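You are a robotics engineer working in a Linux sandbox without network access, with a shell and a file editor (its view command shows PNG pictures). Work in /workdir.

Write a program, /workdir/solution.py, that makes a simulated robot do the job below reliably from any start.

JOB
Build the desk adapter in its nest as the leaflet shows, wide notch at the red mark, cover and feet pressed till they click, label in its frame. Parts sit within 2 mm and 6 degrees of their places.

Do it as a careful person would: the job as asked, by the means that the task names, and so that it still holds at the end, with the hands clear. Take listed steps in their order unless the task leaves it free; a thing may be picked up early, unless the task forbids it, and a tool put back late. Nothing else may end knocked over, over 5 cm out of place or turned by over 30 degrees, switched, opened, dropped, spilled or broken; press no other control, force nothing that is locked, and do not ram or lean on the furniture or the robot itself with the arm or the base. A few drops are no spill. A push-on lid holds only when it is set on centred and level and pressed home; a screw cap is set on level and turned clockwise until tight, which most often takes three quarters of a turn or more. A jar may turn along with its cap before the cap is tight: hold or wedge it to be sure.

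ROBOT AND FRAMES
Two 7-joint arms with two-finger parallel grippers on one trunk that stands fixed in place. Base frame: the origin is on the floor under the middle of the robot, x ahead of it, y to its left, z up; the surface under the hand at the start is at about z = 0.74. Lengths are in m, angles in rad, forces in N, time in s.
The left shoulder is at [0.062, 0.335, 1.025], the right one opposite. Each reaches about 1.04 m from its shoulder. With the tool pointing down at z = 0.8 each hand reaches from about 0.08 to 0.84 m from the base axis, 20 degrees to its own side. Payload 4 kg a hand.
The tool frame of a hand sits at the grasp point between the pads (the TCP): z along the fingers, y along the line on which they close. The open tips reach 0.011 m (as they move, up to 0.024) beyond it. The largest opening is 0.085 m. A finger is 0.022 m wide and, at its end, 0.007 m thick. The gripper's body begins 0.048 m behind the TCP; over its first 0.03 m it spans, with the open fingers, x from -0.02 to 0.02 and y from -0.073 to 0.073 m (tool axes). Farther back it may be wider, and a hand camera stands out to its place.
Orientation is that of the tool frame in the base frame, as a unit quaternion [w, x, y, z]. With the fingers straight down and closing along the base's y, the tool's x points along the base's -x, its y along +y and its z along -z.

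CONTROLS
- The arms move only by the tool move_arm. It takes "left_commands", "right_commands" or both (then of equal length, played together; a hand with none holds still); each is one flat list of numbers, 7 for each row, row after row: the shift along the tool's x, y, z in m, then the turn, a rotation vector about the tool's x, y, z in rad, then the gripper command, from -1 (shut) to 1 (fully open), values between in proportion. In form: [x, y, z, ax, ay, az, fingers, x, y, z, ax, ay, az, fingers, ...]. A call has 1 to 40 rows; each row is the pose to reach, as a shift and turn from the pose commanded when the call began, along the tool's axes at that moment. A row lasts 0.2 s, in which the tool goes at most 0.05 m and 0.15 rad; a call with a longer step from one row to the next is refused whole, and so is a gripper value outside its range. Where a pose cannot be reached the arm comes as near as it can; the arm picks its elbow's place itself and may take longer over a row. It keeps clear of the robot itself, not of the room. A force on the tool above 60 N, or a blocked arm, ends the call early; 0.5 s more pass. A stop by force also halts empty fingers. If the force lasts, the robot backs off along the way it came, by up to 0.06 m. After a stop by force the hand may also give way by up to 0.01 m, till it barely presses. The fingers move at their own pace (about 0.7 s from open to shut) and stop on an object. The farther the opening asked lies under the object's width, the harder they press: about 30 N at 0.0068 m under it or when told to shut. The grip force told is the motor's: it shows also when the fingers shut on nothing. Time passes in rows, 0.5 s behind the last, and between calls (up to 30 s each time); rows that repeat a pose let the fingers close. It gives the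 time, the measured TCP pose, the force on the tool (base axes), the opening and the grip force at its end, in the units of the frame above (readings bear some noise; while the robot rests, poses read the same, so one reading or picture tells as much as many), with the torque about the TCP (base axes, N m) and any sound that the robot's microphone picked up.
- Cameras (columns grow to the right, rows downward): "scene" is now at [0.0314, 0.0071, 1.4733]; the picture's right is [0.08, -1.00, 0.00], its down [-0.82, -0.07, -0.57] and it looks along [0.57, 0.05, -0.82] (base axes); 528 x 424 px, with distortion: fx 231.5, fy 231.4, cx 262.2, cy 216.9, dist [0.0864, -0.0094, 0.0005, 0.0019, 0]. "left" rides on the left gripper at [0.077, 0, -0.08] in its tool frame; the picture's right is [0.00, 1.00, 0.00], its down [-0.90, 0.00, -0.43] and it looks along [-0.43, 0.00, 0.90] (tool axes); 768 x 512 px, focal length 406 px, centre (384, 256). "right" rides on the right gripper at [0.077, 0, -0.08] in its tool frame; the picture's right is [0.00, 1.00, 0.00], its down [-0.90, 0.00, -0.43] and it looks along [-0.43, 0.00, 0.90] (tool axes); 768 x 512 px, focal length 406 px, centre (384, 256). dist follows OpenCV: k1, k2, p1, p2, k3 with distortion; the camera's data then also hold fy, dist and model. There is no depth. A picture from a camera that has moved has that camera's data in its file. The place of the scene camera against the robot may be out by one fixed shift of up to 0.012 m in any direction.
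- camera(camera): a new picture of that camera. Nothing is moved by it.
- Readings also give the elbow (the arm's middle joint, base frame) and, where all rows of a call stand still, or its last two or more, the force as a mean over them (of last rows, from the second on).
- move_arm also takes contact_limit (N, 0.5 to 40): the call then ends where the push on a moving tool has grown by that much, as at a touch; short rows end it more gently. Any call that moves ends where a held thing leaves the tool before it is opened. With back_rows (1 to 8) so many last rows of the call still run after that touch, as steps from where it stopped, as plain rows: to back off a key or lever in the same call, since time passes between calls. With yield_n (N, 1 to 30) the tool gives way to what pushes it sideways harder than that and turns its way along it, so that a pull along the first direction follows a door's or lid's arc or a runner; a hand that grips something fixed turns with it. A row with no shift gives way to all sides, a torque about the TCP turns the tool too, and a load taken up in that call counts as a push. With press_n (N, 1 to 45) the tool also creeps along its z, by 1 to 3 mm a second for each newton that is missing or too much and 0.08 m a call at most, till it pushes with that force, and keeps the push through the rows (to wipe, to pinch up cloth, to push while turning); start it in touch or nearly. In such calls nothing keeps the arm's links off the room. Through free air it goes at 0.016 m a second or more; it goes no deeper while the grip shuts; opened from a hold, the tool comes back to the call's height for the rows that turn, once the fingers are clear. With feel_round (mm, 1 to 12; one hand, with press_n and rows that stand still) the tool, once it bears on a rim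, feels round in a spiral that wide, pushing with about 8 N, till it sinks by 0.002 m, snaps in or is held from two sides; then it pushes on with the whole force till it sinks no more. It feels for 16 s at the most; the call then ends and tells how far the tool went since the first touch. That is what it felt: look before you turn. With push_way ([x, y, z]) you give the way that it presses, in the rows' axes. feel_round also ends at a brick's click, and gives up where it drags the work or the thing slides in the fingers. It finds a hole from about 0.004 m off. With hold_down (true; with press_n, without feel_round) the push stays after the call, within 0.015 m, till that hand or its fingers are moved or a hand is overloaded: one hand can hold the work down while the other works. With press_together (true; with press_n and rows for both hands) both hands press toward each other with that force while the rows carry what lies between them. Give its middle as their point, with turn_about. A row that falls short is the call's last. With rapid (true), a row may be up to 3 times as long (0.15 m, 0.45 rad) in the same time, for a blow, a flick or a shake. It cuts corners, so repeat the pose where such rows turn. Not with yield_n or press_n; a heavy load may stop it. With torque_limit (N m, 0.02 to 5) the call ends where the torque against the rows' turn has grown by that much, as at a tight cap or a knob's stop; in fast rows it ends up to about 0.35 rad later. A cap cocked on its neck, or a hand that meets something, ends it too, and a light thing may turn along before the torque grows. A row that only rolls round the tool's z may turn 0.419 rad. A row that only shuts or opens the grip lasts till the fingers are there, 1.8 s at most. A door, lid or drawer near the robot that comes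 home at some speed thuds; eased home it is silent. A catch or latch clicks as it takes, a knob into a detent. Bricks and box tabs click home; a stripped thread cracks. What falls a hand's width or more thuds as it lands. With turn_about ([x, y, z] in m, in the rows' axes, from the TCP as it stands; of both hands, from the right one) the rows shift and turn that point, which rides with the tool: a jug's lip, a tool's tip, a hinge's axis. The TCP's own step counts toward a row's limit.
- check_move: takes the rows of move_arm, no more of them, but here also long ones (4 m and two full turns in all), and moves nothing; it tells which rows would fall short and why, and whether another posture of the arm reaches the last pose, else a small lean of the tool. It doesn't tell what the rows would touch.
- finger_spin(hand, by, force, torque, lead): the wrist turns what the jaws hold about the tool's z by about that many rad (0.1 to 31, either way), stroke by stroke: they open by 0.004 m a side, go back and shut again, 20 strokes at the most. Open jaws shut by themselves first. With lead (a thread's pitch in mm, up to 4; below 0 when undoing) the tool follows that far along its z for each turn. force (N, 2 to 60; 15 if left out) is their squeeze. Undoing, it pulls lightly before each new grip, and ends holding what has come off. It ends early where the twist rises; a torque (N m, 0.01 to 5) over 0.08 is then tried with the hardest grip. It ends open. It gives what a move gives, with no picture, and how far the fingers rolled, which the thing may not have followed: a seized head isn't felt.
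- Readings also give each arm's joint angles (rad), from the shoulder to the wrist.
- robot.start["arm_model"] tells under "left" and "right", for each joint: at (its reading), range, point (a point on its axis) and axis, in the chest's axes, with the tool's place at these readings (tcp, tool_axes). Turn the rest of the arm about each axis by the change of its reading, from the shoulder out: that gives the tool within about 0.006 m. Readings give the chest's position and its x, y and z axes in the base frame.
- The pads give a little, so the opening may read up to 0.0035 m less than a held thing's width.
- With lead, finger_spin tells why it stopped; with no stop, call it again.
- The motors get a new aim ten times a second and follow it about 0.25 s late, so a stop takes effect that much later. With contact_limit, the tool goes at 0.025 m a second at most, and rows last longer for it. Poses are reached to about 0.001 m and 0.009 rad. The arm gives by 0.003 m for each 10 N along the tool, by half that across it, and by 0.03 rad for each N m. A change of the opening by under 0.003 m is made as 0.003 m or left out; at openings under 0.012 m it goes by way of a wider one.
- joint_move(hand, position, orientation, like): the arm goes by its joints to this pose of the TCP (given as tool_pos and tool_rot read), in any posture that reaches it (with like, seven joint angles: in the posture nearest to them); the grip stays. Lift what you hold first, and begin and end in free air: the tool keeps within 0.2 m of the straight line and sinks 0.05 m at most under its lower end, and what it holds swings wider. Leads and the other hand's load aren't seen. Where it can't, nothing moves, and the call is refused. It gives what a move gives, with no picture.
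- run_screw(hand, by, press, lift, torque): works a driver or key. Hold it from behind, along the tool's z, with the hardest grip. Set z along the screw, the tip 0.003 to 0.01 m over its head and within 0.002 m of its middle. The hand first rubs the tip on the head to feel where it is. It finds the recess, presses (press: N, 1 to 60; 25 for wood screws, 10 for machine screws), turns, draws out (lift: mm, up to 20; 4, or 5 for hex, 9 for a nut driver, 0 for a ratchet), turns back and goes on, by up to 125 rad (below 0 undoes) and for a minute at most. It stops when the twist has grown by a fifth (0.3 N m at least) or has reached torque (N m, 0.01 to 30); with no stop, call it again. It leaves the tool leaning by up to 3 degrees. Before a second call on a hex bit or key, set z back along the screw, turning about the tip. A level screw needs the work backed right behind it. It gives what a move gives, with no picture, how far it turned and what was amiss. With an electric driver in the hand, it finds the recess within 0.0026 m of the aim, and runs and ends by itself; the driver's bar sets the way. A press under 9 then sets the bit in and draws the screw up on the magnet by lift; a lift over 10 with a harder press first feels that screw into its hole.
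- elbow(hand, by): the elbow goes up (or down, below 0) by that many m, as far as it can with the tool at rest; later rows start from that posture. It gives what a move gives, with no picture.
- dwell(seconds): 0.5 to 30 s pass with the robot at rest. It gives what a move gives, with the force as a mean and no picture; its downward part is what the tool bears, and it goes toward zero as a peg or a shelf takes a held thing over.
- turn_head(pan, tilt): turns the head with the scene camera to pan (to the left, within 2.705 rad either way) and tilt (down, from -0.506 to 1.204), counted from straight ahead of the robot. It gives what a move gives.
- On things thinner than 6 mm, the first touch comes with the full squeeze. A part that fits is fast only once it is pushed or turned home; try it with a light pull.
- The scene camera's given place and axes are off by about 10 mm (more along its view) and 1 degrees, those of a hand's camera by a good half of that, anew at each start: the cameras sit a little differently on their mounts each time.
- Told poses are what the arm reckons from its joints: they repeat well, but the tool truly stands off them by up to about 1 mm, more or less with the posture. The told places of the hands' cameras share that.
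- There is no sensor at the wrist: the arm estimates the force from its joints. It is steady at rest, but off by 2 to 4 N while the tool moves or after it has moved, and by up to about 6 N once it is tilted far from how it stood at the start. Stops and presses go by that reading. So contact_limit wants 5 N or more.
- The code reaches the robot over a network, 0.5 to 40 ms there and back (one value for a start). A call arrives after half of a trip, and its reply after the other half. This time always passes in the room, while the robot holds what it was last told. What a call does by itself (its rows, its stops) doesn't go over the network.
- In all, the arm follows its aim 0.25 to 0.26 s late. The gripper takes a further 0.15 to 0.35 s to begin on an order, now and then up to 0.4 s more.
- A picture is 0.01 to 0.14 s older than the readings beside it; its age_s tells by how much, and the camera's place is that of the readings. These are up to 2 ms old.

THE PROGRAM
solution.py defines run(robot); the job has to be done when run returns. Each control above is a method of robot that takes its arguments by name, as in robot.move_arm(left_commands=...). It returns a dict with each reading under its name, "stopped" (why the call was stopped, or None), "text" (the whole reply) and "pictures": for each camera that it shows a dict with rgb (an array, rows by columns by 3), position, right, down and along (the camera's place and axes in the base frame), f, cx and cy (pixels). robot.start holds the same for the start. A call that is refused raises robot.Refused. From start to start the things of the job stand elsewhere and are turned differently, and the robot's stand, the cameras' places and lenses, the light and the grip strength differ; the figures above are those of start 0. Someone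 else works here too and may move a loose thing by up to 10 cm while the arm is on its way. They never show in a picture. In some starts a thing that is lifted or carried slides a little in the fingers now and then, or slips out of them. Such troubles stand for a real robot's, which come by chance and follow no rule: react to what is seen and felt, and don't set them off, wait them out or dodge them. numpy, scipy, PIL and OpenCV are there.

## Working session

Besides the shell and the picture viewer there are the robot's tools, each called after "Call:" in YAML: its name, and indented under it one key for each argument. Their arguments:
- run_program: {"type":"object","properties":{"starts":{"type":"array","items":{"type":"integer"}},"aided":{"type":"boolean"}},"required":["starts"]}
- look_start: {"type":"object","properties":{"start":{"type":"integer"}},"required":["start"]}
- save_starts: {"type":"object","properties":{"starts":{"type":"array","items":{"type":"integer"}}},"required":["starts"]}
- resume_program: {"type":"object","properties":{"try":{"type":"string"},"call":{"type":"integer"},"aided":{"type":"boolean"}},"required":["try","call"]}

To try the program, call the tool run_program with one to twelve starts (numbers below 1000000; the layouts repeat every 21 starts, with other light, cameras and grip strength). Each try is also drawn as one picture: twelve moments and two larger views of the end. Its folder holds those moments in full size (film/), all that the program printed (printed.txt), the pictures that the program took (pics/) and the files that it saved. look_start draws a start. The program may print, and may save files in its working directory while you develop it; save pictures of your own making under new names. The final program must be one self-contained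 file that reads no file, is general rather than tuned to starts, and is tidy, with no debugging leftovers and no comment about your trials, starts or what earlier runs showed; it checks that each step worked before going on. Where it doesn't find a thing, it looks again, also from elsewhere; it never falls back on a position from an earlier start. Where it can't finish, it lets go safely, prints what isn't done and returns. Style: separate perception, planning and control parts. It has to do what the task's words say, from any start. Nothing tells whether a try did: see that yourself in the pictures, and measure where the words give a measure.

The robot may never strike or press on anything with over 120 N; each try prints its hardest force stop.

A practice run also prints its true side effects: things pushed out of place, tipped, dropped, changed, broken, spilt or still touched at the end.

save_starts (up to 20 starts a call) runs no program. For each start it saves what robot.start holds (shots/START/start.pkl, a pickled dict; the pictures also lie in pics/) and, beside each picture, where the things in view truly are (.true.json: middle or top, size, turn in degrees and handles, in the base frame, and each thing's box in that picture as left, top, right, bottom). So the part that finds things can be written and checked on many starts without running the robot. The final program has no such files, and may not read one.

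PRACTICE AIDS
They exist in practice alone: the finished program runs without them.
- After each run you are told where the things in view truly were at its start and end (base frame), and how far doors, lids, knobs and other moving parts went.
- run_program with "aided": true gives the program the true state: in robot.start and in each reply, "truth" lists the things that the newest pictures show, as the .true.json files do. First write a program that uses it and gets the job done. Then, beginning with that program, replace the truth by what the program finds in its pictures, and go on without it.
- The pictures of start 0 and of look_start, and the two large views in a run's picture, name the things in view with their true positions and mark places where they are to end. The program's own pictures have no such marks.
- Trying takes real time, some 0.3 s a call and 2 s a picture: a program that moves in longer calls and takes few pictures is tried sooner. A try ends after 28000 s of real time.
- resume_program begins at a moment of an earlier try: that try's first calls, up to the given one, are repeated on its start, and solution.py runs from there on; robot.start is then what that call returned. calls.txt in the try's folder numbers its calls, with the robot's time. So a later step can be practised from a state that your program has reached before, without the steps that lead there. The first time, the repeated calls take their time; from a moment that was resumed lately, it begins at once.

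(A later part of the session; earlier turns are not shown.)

```bash
cd /workdir/dev; cat src/60_arm.py src/61_hands.py
```

```text
# ========================================================================================= Control


class Slipped(Exception):
    """The held thing has left the fingers."""

    def __init__(self, arm, thing):
        super().__init__(f'the {thing.kind.name} slipped out of the fingers')
        self.arm, self.thing = arm, thing


class Arm:
    """One arm: the pose last commanded (`aim`), its readings, what it holds (`load`), and its moves."""

    def __init__(self, robot, side):
        self.robot, self.side = robot, side
        self.linkage = Linkage(robot.start, side)
        self.offset, self.opening, self.mount = np.zeros(3), WIDEST, MOUNT
        self.load, self.clicked = None, False
        self.read(robot.start)
        self.first_picture = self.picture(robot.start)
        self.aim = self.pose

    def calibrate(self, pictures):
        """Finds the camera's true place on the hand from the fingers in these pictures, and corrects them."""
        steps = [step_between(MOUNT, mount) for mount in map(camera_mount, pictures) if mount is not None]
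        if steps:
            self.mount = stepped(MOUNT, np.median(steps, 0))
        for picture in pictures:
            picture.pose = picture.tool @ self.mount
        return bool(steps)

    def read(self, reply):
        w, x, y, z = reply[self.side + '_tool_rot']
        point = np.array(reply[self.side + '_tool_pos']) + self.offset
        self.stands_at(frame(point, Rotation.from_quat([x, y, z, w]).as_matrix()))
        self.width, self.force = reply[self.side + '_width'], np.array(reply[self.side + '_wrist_force'])
        self.joints, self.elbow = reply[self.side + '_joint angles'], np.array(reply[self.side + '_elbow'])
        self.roll = (self.joints[4] + self.joints[6]) * self.linkage.sense
        self.stopped = reply['stopped']
        self.clicked |= bool(re.search('heard:.*(snap|click)', reply['text']))

    def picture(self, reply=None):
        """A picture from this hand. The camera's data also tell the tool's pose more finely than the readings."""
        data = (reply or self.robot.camera(camera=self.side))['pictures'][self.side]
        u, _, vt = np.linalg.svd(np.stack([data['right'], data['down'], data['along']], 1))
        tool = frame(data['position'], u @ vt) @ inv(MOUNT)
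        self.offset = self.offset + tool[:3, 3] - self.pose[:3, 3]
        self.stands_at(tool)
        return Picture(data, tool, self.mount, self.width)

    def stands_at(self, pose):
        self.pose = pose
        if self.load:
            self.load.thing.T = pose @ self.load.pose

    @property
    def tangled(self):
        """Whether the elbow has sunk or the wrist has turned over, so that the arm can't reach what it should."""
        return self.elbow[2] < self.linkage.elbow(self.pose)[2] - 0.08 or abs(self.joints[4]) > 1.9

    def holds(self, width):
        """Whether the opening is that of a thing of this width, given that the pads give a little."""
        return abs(self.width - width + 1.5 * MM) < 3.5 * MM

    def send(self, poses, **options):
        """One call of move_arm. Returns whether the arm came to the last pose."""
        order = float(np.clip(2 * self.opening / WIDEST - 1, -1, 1))
        rows = [float(value) for T in poses for value in (*step_between(self.aim, T), order)]
        self.read(self.robot.move_arm(**{self.side + '_commands': rows}, **options))
        distance, angle = gap_between(self.pose, poses[-1])
        there = not self.stopped and distance < 4 * MM and angle < 0.04
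        self.aim = poses[-1] if there and 'press_n' not in options else self.pose
        if self.load and ('left the tool' in (self.stopped or '') or not self.holds(self.load.width)):
            lost, self.load = self.load.thing, None
            raise Slipped(self, lost)
        return there

    def follow(self, way, speed=0.22, spin=0.7, **options):
        """Goes through these poses at up to `speed` m/s and `spin` rad/s, easing in and out."""
        way = [self.aim, *way]
        effort = [max(d / (0.2 * speed), a / (0.2 * spin), 1e-6) for d, a in map(gap_between, way, way[1:])]
        marks = np.r_[0, np.cumsum(effort)]
        count = int(np.ceil(marks[-1])) + 1
        while True:
            paces = np.minimum(np.minimum(np.arange(1, count + 1), np.arange(count, 0, -1) - 0.6) / 2.5, 1.0)
            if paces.sum() >= marks[-1]:
                break
            count += 1
        places = np.interp(np.cumsum(paces) * marks[-1] / paces.sum(), marks, np.arange(len(way)))
        rows = [blend(way[k], way[k + 1], s - k) for s in places for k in [min(int(s), len(way) - 2)]]
        while rows:
            many = next((k for k, T in enumerate(rows[:40]) if gap_between(self.aim, T)[1] > 2.9), 40)
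            if not self.send(rows[:many], **options):
                return False
            rows = rows[many:]
        return True

    def unfold(self, T):
        """Goes to T by the joints, ending with the elbow up. Only for free air."""
        x, y, z, w = Rotation.from_matrix(T[:3, :3]).as_quat().tolist()
        try:
            self.read(self.robot.joint_move(hand=self.side, position=T[:3, 3].tolist(), orientation=[w, x, y, z],
                                            like=self.linkage.angles(T)))
        except self.robot.Refused:
            return False
        self.aim = self.pose
        return not self.stopped

    def probe(self, way, limit=6.0, speed=0.015):
        """Goes slowly through these poses, stopping at a touch. Returns whether it got to the last untouched."""
        rows = []
        for A, B in zip([self.aim, *way], way):
            distance, angle = gap_between(A, B)
            count = int(np.clip(np.ceil(max(distance / (0.2 * speed), angle / 0.03)), 1, 40 // len(way)))
            rows += [blend(A, B, (k + 1) / count) for k in range(count)]
        return self.send(rows, contact_limit=limit)

    @property
    def lag(self):
        """How far the tool stands off the pose commanded, as a step in its own axes."""
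        return step_between(self.pose, self.aim)

    def grip(self, opening):
        self.opening = opening
        self.send([self.aim])

    def rest(self, rows=2):
        self.send([self.aim] * rows)

    def push(self, force, **options):
        """Pushes straight down with this force for a moment."""
        self.send([self.aim] * 8, press_n=force, push_way=(-self.aim[2, :3]).tolist(), **options)

    def feel_in(self, wide, force):
        """Feels round, `wide` mm at most, for the way down, and pushes on with this force."""
        self.send([self.aim] * 2, press_n=force, feel_round=wide, push_way=(-self.aim[2, :3]).tolist())
SQUEEZE = 7 * MM  # how far under a thing's width the jaws are told to close


def top_of(thing):
    return carry(thing.T, thing.kind.shape.corners)[:, 2].max()


class Hands:
    """Both arms at work: one moves while the other waits aside."""

    def __init__(self, robot, bench):
        self.arms = {side: Arm(robot, side) for side in ('left', 'right')}
        self.bench, self.planner = bench, Planner(bench, {side: arm.linkage for side, arm in self.arms.items()})
        self.last = self.arms['left']

    def travel(self, arm, T):
        """Goes to T over all that is known to stand in the way, and higher if it meets something else."""
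        for attempt in range(3):
            if arm.tangled and (attempt or not arm.load):
                clear = arm.linkage.within(raised(arm.aim, max(0, self.bench.level + 0.24 - arm.aim[2, 3])))
                arm.follow([clear], speed=0.12)
                arm.unfold(self.planner.rest_pose(arm.side))
            if arm.follow(self.planner.way(arm, T, arm.load)):
                return True
            self.rise(arm, 0.03)
        return False

    def park(self, arm):
        T = self.planner.rest_pose(arm.side)
        if gap_between(arm.aim, T)[0] > 0.02:
            self.travel(arm, T)

    def go(self, arm, T, opening=None):
        for other in self.arms.values():
            if other is not arm:
                self.park(other)
        self.last, arm.opening = arm, arm.opening if opening is None else opening
        return self.travel(arm, T)

    def look(self, point, eyes):
        """A picture of the point from one of these eye points, by the hand that is nearer; None if none gets there."""
        arms = sorted(self.arms.values(), key=lambda arm: norm(arm.linkage.shoulder - point) - 0.08 * (arm is self.last))
        arm, T = self.planner.view(point, eyes, arms)
        if arm is None:
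            return None
        self.go(arm, T, WIDEST)
        return arm.picture()

    def rise(self, arm, height=HOVER, speed=0.08):
        arm.follow([arm.linkage.within(raised(arm.aim, height))], speed=speed)

    def let_go(self, arm):
        arm.load = None
        arm.grip(min(WIDEST, arm.width + 6 * MM))
        self.rise(arm)

    def come_down(self, arm, T, over):
        """Goes down to T, feeling its way from this height over it. Returns whether it got there untouched."""
        arm.follow([raised(T, over)], speed=0.08)
        if not arm.probe([stepped(T, arm.lag)], 7, 0.025):
            return False
        if gap_between(arm.pose, T)[0] > MM:
            arm.follow([stepped(T, arm.lag)])
        return True

    def pick_up(self, move):
        """Comes down over the thing with a last look, grips it and lifts it. Returns whether it has it."""
        arm, thing, bench = self.arms[move.side], move.thing, self.bench
        self.go(arm, arm.linkage.within(raised(move.take, HOVER)), move.opening)
        picture = arm.picture()
        bench.update([picture])
        seen = judge(picture, thing.kind, move.start, 5 * MM, 0.1 if thing.kind.alike else 0, bench.screens(thing))
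        if thing not in bench.things or seen.score < LEAST_SCORE - 0.1 or gap_between(seen.T, move.start)[0] > 6 * MM:
            return False
        thing.T = move.start = seen.T
        if self.planner.room(move.take, move.opening, thing) < -MM:
            return False
        if not self.come_down(arm, move.take, max(0.01, top_of(thing) + 0.03 - move.take[2, 3])):
            self.rise(arm)
            return False
        arm.grip(move.width - SQUEEZE)
        if not arm.holds(move.width):
            self.let_go(arm)
            return False
        picture = arm.picture()
        pose = frame(step_between(arm.pose, move.take)[:3] * [1, 0, 1]) @ inv(move.grip)
        arm.load = Load(thing, move.width, pose)
        arm.load.first_sight(picture, bench.screens(thing))
        self.rise(arm, 0.015, 0.05)
        return True

    def rake(self, rake):
        arm = self.arms[rake.side]
        self.go(arm, arm.linkage.within(raised(rake.begin, HOVER)), rake.opening)
        if self.come_down(arm, rake.begin, 0.03):
            arm.probe([rake.end], 10, 0.025)
            pulled = (arm.pose - rake.begin)[:3, 3] * [1, 1, 0]
            arm.follow([frame(-unit(pulled) * 6 * MM) @ arm.aim], speed=0.05)
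            rake.thing.T = frame(pulled - unit(pulled) * 8 * MM) @ rake.thing.T
        self.rise(arm)

    def sight_load(self, arm):
        picture = arm.picture()
        arm.load.sight(picture, self.bench.screens(arm.load.thing))
        return picture

    def lay_down(self, arm, goal):
        """Sets the held thing down on the bench."""
        self.go(arm, raised(goal @ inv(arm.load.pose), 0.03))
        self.sight_load(arm)
        T = goal @ inv(arm.load.pose)
        arm.follow([raised(T, 8 * MM)], speed=0.05)
        arm.probe([raised(stepped(T, arm.lag), -MM)], 5)
        self.let_go(arm)

    def put_aside(self, arm):
        """Gets rid of the held thing: on a bare spot of the bench if it can, else gently where it is."""
        goal = self.planner.put_aside(arm.side, arm.load)
        if goal is not None:
            self.lay_down(arm, goal)
        else:
            arm.probe([raised(arm.aim, -0.12)], 5, 0.025)
            self.let_go(arm)

    def sight_both(self, arm, step):
        """Sees the held thing and the nest in one picture. Returns it, and the thing's place."""
        picture = self.sight_load(arm)
        sight_nest(self.bench, picture)
        return picture, self.bench.place_for(step, near=arm.load.thing.T)

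    def line_up(self, arm, step, height):
        """Steers the held thing by sight to this height over its place. Returns the tool's aim for the place itself.

        Returns None if the hand doesn't get there, or the thing has slid so far that the fingers would find no room.
        """
        lags = []
        for first in (True, False):
            T = self.sight_both(arm, step)[1] @ inv(arm.load.pose)
            lags.append(arm.lag)
            aim = stepped(T, np.mean(lags, 0))
            if not self.planner.can_reach(arm.side, raised(T, MM), arm.load.width, arm.load.thing) or \
                    first and not arm.follow([raised(aim, height)], speed=0.03):
                return None
        return aim

    def still_over(self, arm, step):
        """How far the held thing stands over its place, 0 once it is down; and whether it has gone in with one end."""
        picture, place = self.sight_both(arm, step)
        height = proud(step.kind.shape, arm.load.thing.T, place)
        if arm.clicked or height < step.snap + 2.2 * MM:
            if step.guided:
                return 0, False
            arm.load.rests_at(picture, place[2, 3])
            height = MM * (norm((arm.load.thing.T - place)[:2, 3]) > 0.8 * MM)
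        return height, height > arm.load.thing.T[2, 3] - place[2, 3] + 1.5 * MM

    def lower_in(self, arm, step):
        """Lowers the held thing; where it catches, lifts it a little to aim anew, or feels round. Returns whether it is down."""
        wall = self.bench.the(step.base).T[:3, :3] @ step.wall
        course = [(step.entry + 2 * MM, -wall), (step.entry - MM, -wall), (step.entry / 2, wall), (-2 * MM, 0 * wall)]
        height = step.entry + 4 * MM
        for attempt in range(5):
            aim = self.line_up(arm, step, height + 3 * MM)
            if aim is None:
                return False
            arm.probe([frame(shift + EZ * z) @ aim for z, shift in course if z < height], 7, 0.01)
            height, leans = self.still_over(arm, step)
            for _ in range(2):
                if height and step.guided and (attempt or leans):
                    arm.feel_in(2, 13)
                    height = self.still_over(arm, step)[0]
            if not height:
                return True
            self.rise(arm, 3 * MM, 0.03)
        return False

    def set_in(self, arm, step, goal):
        """Sets the held thing in its place and lets go. Returns False, still holding it, if it won't go down."""
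        arm.clicked = False
        if not self.go(arm, raised(goal @ inv(arm.load.pose), step.entry + 0.015)) or not self.lower_in(arm, step):
            self.rise(arm, step.entry + 0.01, 0.03)
            return False
        if step.press:
            arm.push(step.press)
            if not arm.clicked:
                arm.feel_in(2.5, step.press)
        self.let_go(arm)
        return True

    def press(self, point, force):
        """Presses down on a point with shut finger tips. Returns whether something clicked."""
        side, T = self.planner.pressing(point)
        arm = self.arms[side]
        arm.clicked = False
        self.go(arm, raised(T, 0.025), 0.0)
        arm.follow([raised(T, 7 * MM)], speed=0.08)
        arm.probe([raised(stepped(T, arm.lag), -6 * MM)], 6, 0.01)
        arm.push(force)
        self.rise(arm)
        return arm.clicked

    def stand_clear(self):
        """Sets down whatever is still held, and takes both hands away from the work."""
        for arm in sorted(self.arms.values(), key=lambda arm: arm is not self.last):
            with suppress(Slipped, arm.robot.Refused):
                if arm.load and arm.load.thing.kind is not LABEL:
                    self.put_aside(arm)
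            with suppress(Slipped, arm.robot.Refused):
                self.park(arm)
```

```bash
cd /workdir/dev; cat src/62_label.py src/80_job.py; cat tail.py hooks.py m1.py build.py ed.py lg.sh
```

```text
class Labelling:
    """Both hands at the label. One carries it by an edge. The other watches, and pins it down, since its glue
    holds on to the lower finger. Once it lies flat it sticks, so it has to be right before it is let go."""

    PIN_SHIFT, PULL_SHIFT = 1.2 * MM, 0.6 * MM  # how far it gives toward the held edge when pinned, and when let go

    def __init__(self, hands, label, pinch):
        self.hands, self.bench, self.label, self.pinch = hands, hands.bench, label, pinch
        self.arm, self.watcher = hands.arms[pinch.side], hands.arms[pinch.watcher]

    @property
    def screens(self):
        return [(finger_shape(round(self.arm.width, 4)), self.arm.pose, 2.5 * MM)]

    def sight(self):
        """Sees the label through the watcher's camera. Returns the picture, or None if it doesn't show the label."""
        picture = self.watcher.picture()
        T = sight_label(picture, self.label.T, 8 * MM, self.screens)
        if T is None:
            return None
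        self.label.T = T
        if self.arm.load:
            self.arm.load.pose = inv(self.arm.pose) @ T
        return picture

    def watch(self, T):
        self.watcher.opening = 0.0
        return self.hands.travel(self.watcher, self.pinch.watching(T))

    def take(self):
        """Pinches the label where it overhangs the feeder, and draws it off. Returns whether it came."""
        arm, pinch, label = self.arm, self.pinch, self.label
        ready = backed(label.T @ pinch.grip, 0.04)
        self.hands.park(self.watcher)
        self.hands.park(arm)
        arm.opening = pinch.opening
        if not (arm.unfold(arm.linkage.within(raised(ready, 0.15))) and self.watch(label.T) and self.sight()):
            return False
        arm.follow([raised(ready, 0.04)], speed=0.12)
        if not (arm.probe([ready], 7, 0.025) and self.sight() and arm.probe([stepped(label.T @ pinch.grip, arm.lag)], 7, 0.025)):
            arm.follow([frame(EZ * (arm.aim - ready)[2, 3]) @ ready], speed=0.05)
            return False
        arm.grip(0.0)
        arm.load = Load(label, 0.0, inv(pinch.grip))
        arm.follow([label.T @ frame(mm(0, -40, 12)) @ inv(label.T) @ arm.aim], speed=0.03)
        if not self.sight():
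            arm.load = None
            arm.grip(pinch.opening)
        return arm.load is not None

    def bring(self):
        place = self.bench.place_for(LABEL_STEP)
        over = raised(self.pinch.slanted(place) @ inv(self.arm.load.pose), 0.02)
        self.hands.rise(self.watcher, 0.06, 0.2)
        self.arm.follow([raised(self.arm.aim, 0.025), raised(over, 0.045), over], speed=0.12)

    def set_down(self, lead):
        """Steers the label by sight till its far edge touches, `lead` off its place. Returns whether it was seen."""
        arm, bench, lags = self.arm, self.bench, []
        self.watch(bench.place_for(LABEL_STEP))
        for height in (7 * MM, 4 * MM, None):
            picture = self.sight()
            if picture is None:
                return False
            sight_cover(bench, picture)
            lags.append(arm.lag)
            goal = self.pinch.slanted(bench.place_for(LABEL_STEP) @ frame(lead))
            aim = stepped(goal @ inv(arm.load.pose), np.mean(lags[-2:], 0))
            if height:
                arm.follow([raised(aim, height)], speed=0.03)
        arm.probe([raised(aim, -1.5 * MM)], 5, 0.005)
        return True

    def pin(self):
        """Holds the far edge down with the watcher's finger tips. Returns how far it is then off its place, or None."""
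        watcher, pinch, place = self.watcher, self.pinch, self.bench.place_for(LABEL_STEP)
        pull = pinch.grip[:3, 2]
        behind = carry(pinch.grip, EZ * tip_beyond(0))
        point = behind + pull * (-14 * MM * pinch.edge - behind[0]) / pull[0]
        T = fingertip_on(carry(place, point + 1.5 * MM * EZ), pinch.watcher_axes(place))
        watcher.follow([raised(T, 0.025), raised(T, 7 * MM)], speed=0.06)
        watcher.probe([raised(stepped(T, watcher.lag), -5 * MM)], 5, 0.01)
        watcher.push(20, hold_down=True)
        picture = watcher.picture()
        sight_cover(self.bench, picture)
        place = self.bench.place_for(LABEL_STEP)
        seen = sight_leaning(picture, pinch.slanted(place), place @ pinch.far, self.screens)
        return None if seen is None else step_between(place @ pinch.far, seen @ pinch.far)[:3] * [1, 1, 0]

    def lay(self):
        """Pins the label in its frame, anew if it isn't true there, and draws the finger from under it."""
        inward = self.pinch.edge * EX
        lead = -(self.PIN_SHIFT + self.PULL_SHIFT) * inward
        self.bring()
        for attempt in range(5):
            if not self.set_down(lead):
                return False
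            off = self.pin()
            miss = np.zeros(3) if off is None else off + self.PULL_SHIFT * inward
            if off is not None and norm(miss) < (0.7 + 0.15 * attempt) * MM or attempt == 4:
                break
            lead -= 0.7 * miss
            self.hands.rise(self.watcher, 0.025, 0.05)
            self.hands.rise(self.arm, 5 * MM, 0.03)
        self.arm.load = None
        self.arm.grip(5 * MM)
        self.arm.follow([backed(self.arm.aim, 0.04)], speed=0.1)
        self.label.T = self.bench.place_for(LABEL_STEP)
        return True

    def withdraw(self):
        """Takes both hands away, and turns the level one down again."""
        self.hands.rise(self.watcher)
        self.hands.park(self.watcher)
        self.hands.rise(self.arm, self.bench.level + 0.23 - self.arm.aim[2, 3], 0.15)
        self.arm.unfold(self.hands.planner.rest_pose(self.arm.side))
# ============================================================================================= Job

SURVEYS = (((0.72, 0.30), (0.48, 0.28), (0.60, 0.06), (0.72, -0.18), (0.48, -0.14)),
           ((0.80, 0.42), (0.60, 0.40), (0.40, 0.10), (0.78, 0.10), (0.60, -0.32), (0.40, -0.28)))
ALL_ROUND = np.arange(12) * 30 * DEG


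class GaveUp(Exception):
    pass


class Job:
    def __init__(self, robot):
        self.bench = Bench()
        self.hands = Hands(robot, self.bench)
        self.surveys, self.to_do = 0, [*STEPS, LABEL_STEP]

    def survey(self):
        """Looks the whole bench over, from other places than the last time."""
        pictures = {arm: [] if self.surveys else [arm.first_picture] for arm in self.hands.arms.values()}
        for x, y in SURVEYS[self.surveys % 2]:
            arm = self.hands.arms['left' if y > 0.05 else 'right']
            self.hands.go(arm, arm.linkage.within(frame((x - 0.036, y, self.bench.level + 0.27), hand_axes(0, 25 * DEG))), WIDEST)
            pictures[arm].append(arm.picture())
        if not self.surveys:
            for arm, own in pictures.items():
                arm.calibrate(own)
        pictures = sum(pictures.values(), [])
        self.bench.map_out(pictures)
        if self.surveys:
            self.bench.seek(pictures, tumbled=True)
        self.surveys += 1

    def look_from(self, point, slant, distance=0.17, headings=ALL_ROUND, earlier=(), thing=None):
        """A picture of the point, from another side than the earlier ones; None if no hand gets there."""
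        for tilt, farther in ((slant, 0), (slant / 2, 0.03), (slant + 0.2, 0.08)):
            eyes = [point + (distance + farther) * (turn(EZ * heading) @ turn(EY * tilt) @ EZ) for heading in headings]
            eyes = [eye for eye in eyes if all(unit((eye - point)[:2]) @ unit((p.eye - point)[:2]) < 0.4 for p in earlier)]
            picture = eyes and self.hands.look(point, self.bench.clearest(eyes, thing) if thing else eyes)
            if picture:
                return picture
        return None

    def look_about(self, kind, point, fallen):
        """Looks for a thing that was moved from this point, or has fallen near it."""
        bench, pictures = self.bench, []
        point, wanted = np.r_[point[:2], bench.level], bench.missing(kind)
        while len(pictures) < 2 and (picture := self.look_from(point, 20 * DEG, 0.26, earlier=pictures)):
            pictures.append(picture)
            bench.forget_moved([picture])
            bench.seek(pictures, fallen)
            if bench.missing(kind) < wanted:
                return
        if fallen and pictures:
            bench.things += filter(None, [search_near(bench, kind, point, pictures)])

    def orient_cover(self, cover):
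        """Finds the cover's wide notch by looking at its ends."""
        evidence = 0.0
        for end, aside in ((1, 0), (-1, 0), (1, 0.5), (-1, 0.5)):
            headings = yaw_of(cover.T) + end * np.pi / 2 + aside + grid((0.3, 0.3))[:, 0]
            picture = self.look_from(carry(cover.T, EY * end * 0.055), 42 * DEG, headings=headings)
            if picture:
                evidence += notch_evidence(picture, judge(picture, COVER, cover.T, 4 * MM, 0).T)
            if end < 0 and abs(evidence) > 0.8:
                break
        cover.T, cover.margin = cover.T @ flat(0, 0, 0, np.pi * (evidence < 0)), abs(evidence)

    def look_close(self, thing):
        """Makes sure of a thing from near by. Returns whether it is there."""
        pictures, slant = [], (40 if thing.kind is FOOT or thing.fallen else 18) * DEG
        least, margin = LEAST_SCORE + 0.08 * thing.fallen, 0.05 * (thing.kind is not COVER)
        while len(pictures) < 3 and (picture := self.look_from(thing.middle, slant, earlier=pictures, thing=thing)):
            pictures.append(picture)
            seen = examine(self.bench, thing, pictures)
            thing.T, thing.score, thing.margin = seen.T, seen.score, seen.margin
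            if seen.score < LEAST_SCORE - 0.1 or seen.score > least and seen.margin >= margin and len(pictures) > thing.fallen:
                break
        if thing.score < least:
            self.bench.things.remove(thing)
            self.bench.mistaken.append(thing)
            self.look_about(thing.kind, thing.middle, thing.fallen)
        elif thing.kind is COVER:
            self.orient_cover(thing)
        return thing.score >= least

    def locate(self, kind):
        """A loose thing of this kind, just seen from near by."""
        for _ in range(7):
            if not self.bench.loose(kind):
                self.survey()
            thing = max(self.bench.loose(kind), key=lambda thing: thing.score, default=None)
            if thing is None:
                self.bench.mistaken.clear()
            elif self.look_close(thing):
                return thing
        raise GaveUp(f'the {kind.name} was not found')

    def check(self, arm, thing, step):
        """Looks whether the part sits in its place; if in doubt, from other sides too."""
        pictures, good = [], False
        arm.grip(WIDEST)
        picture = arm.picture()
        while picture:
            sight_nest(self.bench, picture, pictures)
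            pictures.append(picture)
            good, fit = inspect(self.bench, thing, step, pictures)
            thing.T, thing.score = fit.T, fit.match
            picture = not good and len(pictures) < 3 and self.look_from(thing.middle, 30 * DEG, earlier=pictures, thing=thing)
        return good

    def fit_in(self, arm, step, goal):
        """Sets the held part in its place. Returns whether it sits there, and has clicked if it should."""
        thing = arm.load.thing
        if not self.hands.set_in(arm, step, goal):
            self.hands.put_aside(arm)
            return False
        clicked, good = arm.clicked, self.check(arm, thing, step)
        if step.press and not clicked and sits_right(thing.kind, raised(thing.T, -step.snap), self.bench.place_for(step, thing.T)):
            clicked = self.hands.press(carry(thing.T, EZ * thing.kind.shape.bounds[1, 2]), step.press + 10)
            self.check(self.hands.last, thing, step)
        return clicked if step.press else good

    def carry_out(self, move, step):
        """Makes one move toward a step. Returns whether the step is done."""
        arm = self.hands.arms[move.side]
        if isinstance(move, Rake):
            self.hands.rake(move)
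            self.bench.things.remove(move.thing)
            self.look_about(step.kind, move.thing.middle, False)
        elif self.hands.pick_up(move):
            if move.final:
                return self.fit_in(arm, step, move.goal)
            self.hands.lay_down(arm, move.goal)
            move.thing.fallen |= tilt_of(move.goal) > 0.3
        elif move.thing not in self.bench.things:
            self.look_about(step.kind, move.thing.middle, False)
        return False

    def recover(self, slip):
        """Draws the hand back from a thing that it has lost, and looks where that went."""
        self.hands.rise(slip.arm)
        self.bench.things.remove(slip.thing)
        self.look_about(slip.thing.kind, slip.thing.middle, True)

    def do(self, step):
        for attempt in range(12):
            if attempt % 4 == 3:
                self.survey()
            thing = self.locate(step.kind)
            move = self.hands.planner.next_move(thing, step)
            try:
                if move and self.carry_out(move, step):
                    thing.built = True
                    return
            except Slipped as slip:
                self.recover(slip)
        raise GaveUp(f'the {step.kind.name} could not be set in')

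    def take_label(self):
        """Draws the label off the feeder. Returns the two hands at work with it."""
        bench = self.bench
        for _ in range(4):
            label = Thing(LABEL, self.locate(FEEDER).T @ LABEL_ON_FEEDER)
            bench.things.append(label)
            pinch = self.hands.planner.pinch(label, bench.place_for(LABEL_STEP))
            if pinch:
                work = Labelling(self.hands, label, pinch)
                if work.take():
                    return work
                work.withdraw()
            bench.things.remove(label)
            self.survey()
        raise GaveUp('the label could not be taken off the feeder')

    def stick_label(self):
        work = self.take_label()
        try:
            laid = work.lay()
        finally:
            work.withdraw()
        if not laid:
            raise GaveUp('the label was lost on its way')
        for y in mm(0, -18, 18):
            self.hands.press(carry(work.label.T, y * EY + MM * EZ), 15)
        if not self.check(self.hands.last, work.label, LABEL_STEP):
            raise GaveUp('the label does not lie true in its frame')

    def build(self):
        while self.bench.missing(NEST):
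            if self.surveys == 4:
                raise GaveUp('the nest was not found')
            self.survey()
        for step in STEPS:
            self.do(step)
            self.to_do.remove(step)
        self.stick_label()
        self.to_do.remove(LABEL_STEP)


def run(robot):
    job = Job(robot)
    try:
        job.build()
    except (GaveUp, Slipped, robot.Refused) as reason:
        print(f'Stopped: {reason}. Not done: {", ".join(step.kind.name for step in job.to_do)}.')
    job.hands.stand_clear()
# ---- dev tail: logging, snapshots
import pickle,copyreg,functools,time,os,traceback,glob
np.set_printoptions(precision=2,suppress=True,linewidth=200)
_K={k.name:k for k in globals().copy().values() if isinstance(k,Kind)}
class _Rec:
    def __init__(s,r,n=0): s._r,s.n,s.start,s.Refused,s.last,s.truth,s.np=r,n,r.start,r.Refused,r.start,r.start.get('truth'),0
    def __getattr__(s,k):
        f=getattr(s._r,k)
        def g(**kw):
            s.n+=1; r=f(**kw); s.last=r if 'clock' in r else s.last
            if r.get('truth'): s.truth=r['truth']
            ex=[l for l in r['text'].split('\n') if l.strip() and not l.startswith(('left_','right_','clock','chest','head '))and k!='camera']
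            ex=[l for l in ex if not l.startswith(_QUIET)]
            if ex or r['stopped']: print('      #%d %s %s'%(s.n,{a:b for a,b in kw.items() if 'commands' not in a and a not in('push_way','like','orientation','position')},' | '.join(ex)[:330] or r['stopped']))
            return r
        return g
_QUIET=('left joints allow','right joints allow')
def _log(*a): print('%4d %5.0f'%(REC.n,REC.last['clock']),*a)
def _st(s): return np.r_[s[:3]*1e3,s[3:]/DEG]
def _wrap(o,name,after=None,before=None):
    f=o[name] if isinstance(o,dict) else getattr(o,name)
    def g(*a,**k):
        if before: before(*a,**k)
        r=f(*a,**k)
        if after: after(r,*a,**k)
        return r
    o.__setitem__(name,g) if isinstance(o,dict) else setattr(o,name,g)
def _th(t): return '%s %s y%.0f t%.0f s%.2f m%.2f'%(t.kind.name.split()[-1],t.T[:3,3]*1e3,yaw_of(t.T)/DEG,tilt_of(t.T)/DEG,t.score,t.margin)
def _pic(r,arm,reply=None):
    r.n=REC.n
    with open('p%04d.pk'%REC.n if reply is None else 'p0000%s.pk'%arm.side,'wb') as f:
        pickle.dump(dict(jpg=cv2.imencode('.png',r.rgb)[1],f=r.f,c=r.centre+0.5,tool=r.tool,mount=arm.mount,width=arm.width,side=arm.side,things=[(t.kind.name,t.T,t.built) for t in JOB[0].bench.things] if JOB else []),f)
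JOB=[]
def _save(job,i):
    b=job.bench
    pickle.dump(dict(n=REC.n,i=i,level=b.level,bare=b.bare,fix=[(s.bounds,T) for s,T in b.fixtures],things=[(t.kind.name,t.T,t.score,t.margin,t.built) for t in b.things],surveys=job.surveys,last=job.hands.last.side,
        arms={k:dict(mount=a.mount,aim=a.aim,offset=a.offset,opening=a.opening) for k,a in job.hands.arms.items()},start={k:v for k,v in START.items() if k in('arm_model','chest position')}),open('snap%02d.pk'%i,'wb'))
def _load(robot,f):
    global REC,START
    d=pickle.load(open(f,'rb')); REC=_Rec(robot,d['n']); START=dict(robot.start); START.update(d['start'])
    START['pictures']={k:robot.camera(camera=k)['pictures'][k] for k in('left','right')}; REC.n+=2; REC.start=START
    job=Job(REC); b=job.bench; b.level,b.bare,job.surveys=d['level'],d['bare'],d['surveys']; job.hands.last=job.hands.arms[d['last']]
    b.fixtures=[(box_shape('pink',*(bd[1]*1e3)),T) for bd,T in d['fix']]; b.things=[Thing(_K[n],*r) for n,*r in d['things']]
    for k,a in job.hands.arms.items(): a.__dict__.update(d['arms'][k])
    JOB[:]=[job]; return job,d['i']
def _begin(robot):
    global REC,START
    REC=_Rec(robot); START=robot.start; job=Job(REC); JOB[:]=[job]; return job
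def _truth(*names): return [(t['name'].split()[-1],t['centre'],t['yaw'],t['tilt']) for t in REC.truth or [] if any(n in t['name'] for n in names)]
_wrap(Arm,'picture',_pic)
_wrap(Arm,'calibrate',lambda r,a,p:_log('mount',a.side,r,_st(step_between(MOUNT,a.mount))))
_wrap(Job,'survey',lambda r,j:_log('survey','; '.join(_th(t) for t in j.bench.things if not t.built)))
_wrap(Job,'look_close',lambda r,j,t:_log('close',r,_th(t)))
_wrap(Job,'look_about',lambda r,j,k,p,f:_log('ABOUT',f,'; '.join(_th(t) for t in j.bench.loose(k))))
_wrap(Job,'recover',before=lambda j,s:_log('SLIP',_th(s.thing)))
_wrap(Job,'do',before=lambda j,s:(_save(j,STEPS.index(s)),_log('=== STEP',STEPS.index(s),s.kind.name)))
_wrap(Planner,'next_move',lambda m,p,t,s:_log('plan',m and (('RAKE',m.side,m.begin[:3,3],m.end[:3,3]) if isinstance(m,Rake) else (m.side,'final' if m.final else 'relay','lean %.0f/%.0f roll %.0f head %.0f open %.0f'%(np.arcsin(m.take[2,0])/DEG,np.arcsin((m.goal@m.grip)[2,0])/DEG,np.arcsin(m.take[2,1])/DEG,np.arctan2((m.goal@m.grip)[1,0],(m.goal@m.grip)[0,0])/DEG,(m.opening-m.width)*1e3)))))
_wrap(Hands,'pick_up',lambda r,h,m:_log('pick',r,'w %.1f'%(h.arms[m.side].width*1e3),_th(m.thing)))
_f0=Load.take
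def _tk(l,fit,p,o):
    b=p.tool@l.pose; c=frame(carry(b,EZ*l.thing.kind.hold[0]),p.tool[:3,:3]); first=l.marks is None; _f0(l,fit,p,o)
    _log(' held' if first else ' SLID','m%.2f'%fit.match,_st(step_between(c,fit.T@inv(b)@c)),'marks',len(l.marks[0]))
Load.take=_tk
_wrap(Load,'marks_kept',lambda r,l,p:setattr(l,'kept',r))
_wrap(globals(),'sight_nest',lambda r,*a:r or _log(' NEST NOT SEEN'))
_wrap(Hands,'sight_both',lambda r,h,a,s:_log(' miss',_st(step_between(r[1],a.load.thing.T)),'lag',(a.aim-a.pose)[:3,3]*1e3,'k%.2f'%a.load.kept))
_wrap(Hands,'press',lambda r,h,*k:_log('PRESS',r))
_wrap(Hands,'put_aside',before=lambda h,a:_log('ASIDE'))
_wrap(Hands,'set_in',lambda r,h,a,*k:_log('set_in',r,'click',a.clicked))
_wrap(Arm,'probe',lambda r,a,way,*k,**kw:_log(' probe',r,'F',a.force,'end',(a.pose-way[-1])[:3,3]*1e3))
def _in(r,b,t,s,ps):
    pl=b.place_for(s,near=r[1].T); fr=Fit(t.kind.shape,r[1].T,ps,FREELY,(8,5,3,2),b.screens(t)); sh=ps[-1].tint_shares(t.kind.shape,r[1].T,b.screens(t))
    _log('inspect',r[0],_st(step_between(pl,r[1].T)),'m%.2f'%r[1].match,'free',_st(step_between(pl,fr.T)),'m%.2f'%fr.match,'tint %.2f/%d'%(sh.mean() if len(sh) else -1,len(sh)))
_wrap(globals(),'inspect',_in)
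_wrap(globals(),'notch_evidence',lambda r,*a:_log(' notch %.2f'%r))
_wrap(Arm,'read',lambda r,a,rep:a.tangled and _log(' TANGLED',a.side,a.elbow,a.joints))
_wrap(Arm,'unfold',lambda r,a,T:_log(' UNFOLD',r,a.side,a.joints))
_wrap(Labelling,'take',lambda r,l:_log('L take',r,l.label.T[:3,3]*1e3,l.arm.load and _st(step_between(inv(l.pinch.grip),l.arm.load.pose))))
_wrap(Labelling,'sight',lambda r,l:r or _log('L NOT SEEN'))
_wrap(Labelling,'set_down',lambda r,l,lead:_log('L down',r,'lead',lead*1e3,'at',_st(step_between(l.pinch.slanted(l.bench.place_for(LABEL_STEP)),l.label.T))))
_wrap(Labelling,'pin',lambda r,l:_log('L pin',r is not None and r*1e3,'F',l.watcher.force))
_wrap(Job,'stick_label',before=lambda j:(_save(j,12),_log('=== LABEL')))
_run=run
def run(robot):
    import sys
    global REC,START
    out=sys.stdout; sys.stdout=open('log.txt','w',buffering=1); t0=time.time(); REC=_Rec(robot); START=robot.start
    _wrap(Job,'build',before=lambda j:JOB.append(j))
    try: _run(REC)
    except Exception: traceback.print_exc(file=sys.stdout); print(traceback.format_exc()[-300:],file=out)
    sys.stdout=out; L=open('log.txt').read().split('\n')
    print('real %.0f'%(time.time()-t0),'todo',len(JOB[0].to_do),*[l for l in L if l.startswith('Stopped')],'slips',sum('SLIP' in l for l in L),'aside',sum('ASIDE' in l for l in L),'about',sum('ABOUT' in l for l in L),'surveys',JOB[0].surveys)
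"""python build.py [tail.py]: joins src/*.py (and a dev tail) into solution.py"""
import sys,glob
def source(): return '\n\n'.join(open(f).read().rstrip('\n')+'\n' for f in sorted(glob.glob('/workdir/dev/src/*.py')))
if __name__=='__main__':
    s=source()+''.join('\n\n'+open(t).read() for t in sys.argv[1:])
    compile(s,'solution.py','exec'); open('/workdir/solution.py','w').write(s); print(s.count('\n'),'lines')
def sub(p,*pairs):
    p='/workdir/dev/src/'+p if '/' not in p else p
    s=open(p).read()
    for a,b in pairs:
        assert s.count(a)==1,(p,a,s.count(a)); s=s.replace(a,b)
    open(p,'w').write(s)
def cut(p,a,b,new):
    p='/workdir/dev/src/'+p if '/' not in p else p
    s=open(p).read(); i=s.index(a); j=s.index(b,i) if b else len(s); open(p,'w').write(s[:i]+new+s[j:])
#!/bin/bash
# lg.sh run.start from to [grep -v pattern]
f=$(ls -d /workdir/runs/$(printf %03d ${1%.*})_start${1#*.})/log.txt
awk -v a=${2:-0} -v b=${3:-9999} '{n=$1; sub("#","",n); if (n ~ /^[0-9]+$/) cur=n+0; if (cur>=a && cur<=b) print}' $f | grep -v '^  File\|^    [a-z~^]\|^Traceback' | grep -v "${4:-zzzz}" | sed -E 's/ +/ /g; s/\[ /[/g; s/ \]/]/g; s/the right tool|the left tool//; s/stopped in row [0-9]+ \((left|right) hand\)://; s/the force on the tool changed.*/touch/; s/; the commanded pose.*//; s/went since the first touch://; s/held (m[0-9.]+) \[(-?0\. ){5}-?0\.\]/held \1 =/; s/(\.[0-9])[0-9]([] ])/\1\2/g' | cut -c1-${W:-170}
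```

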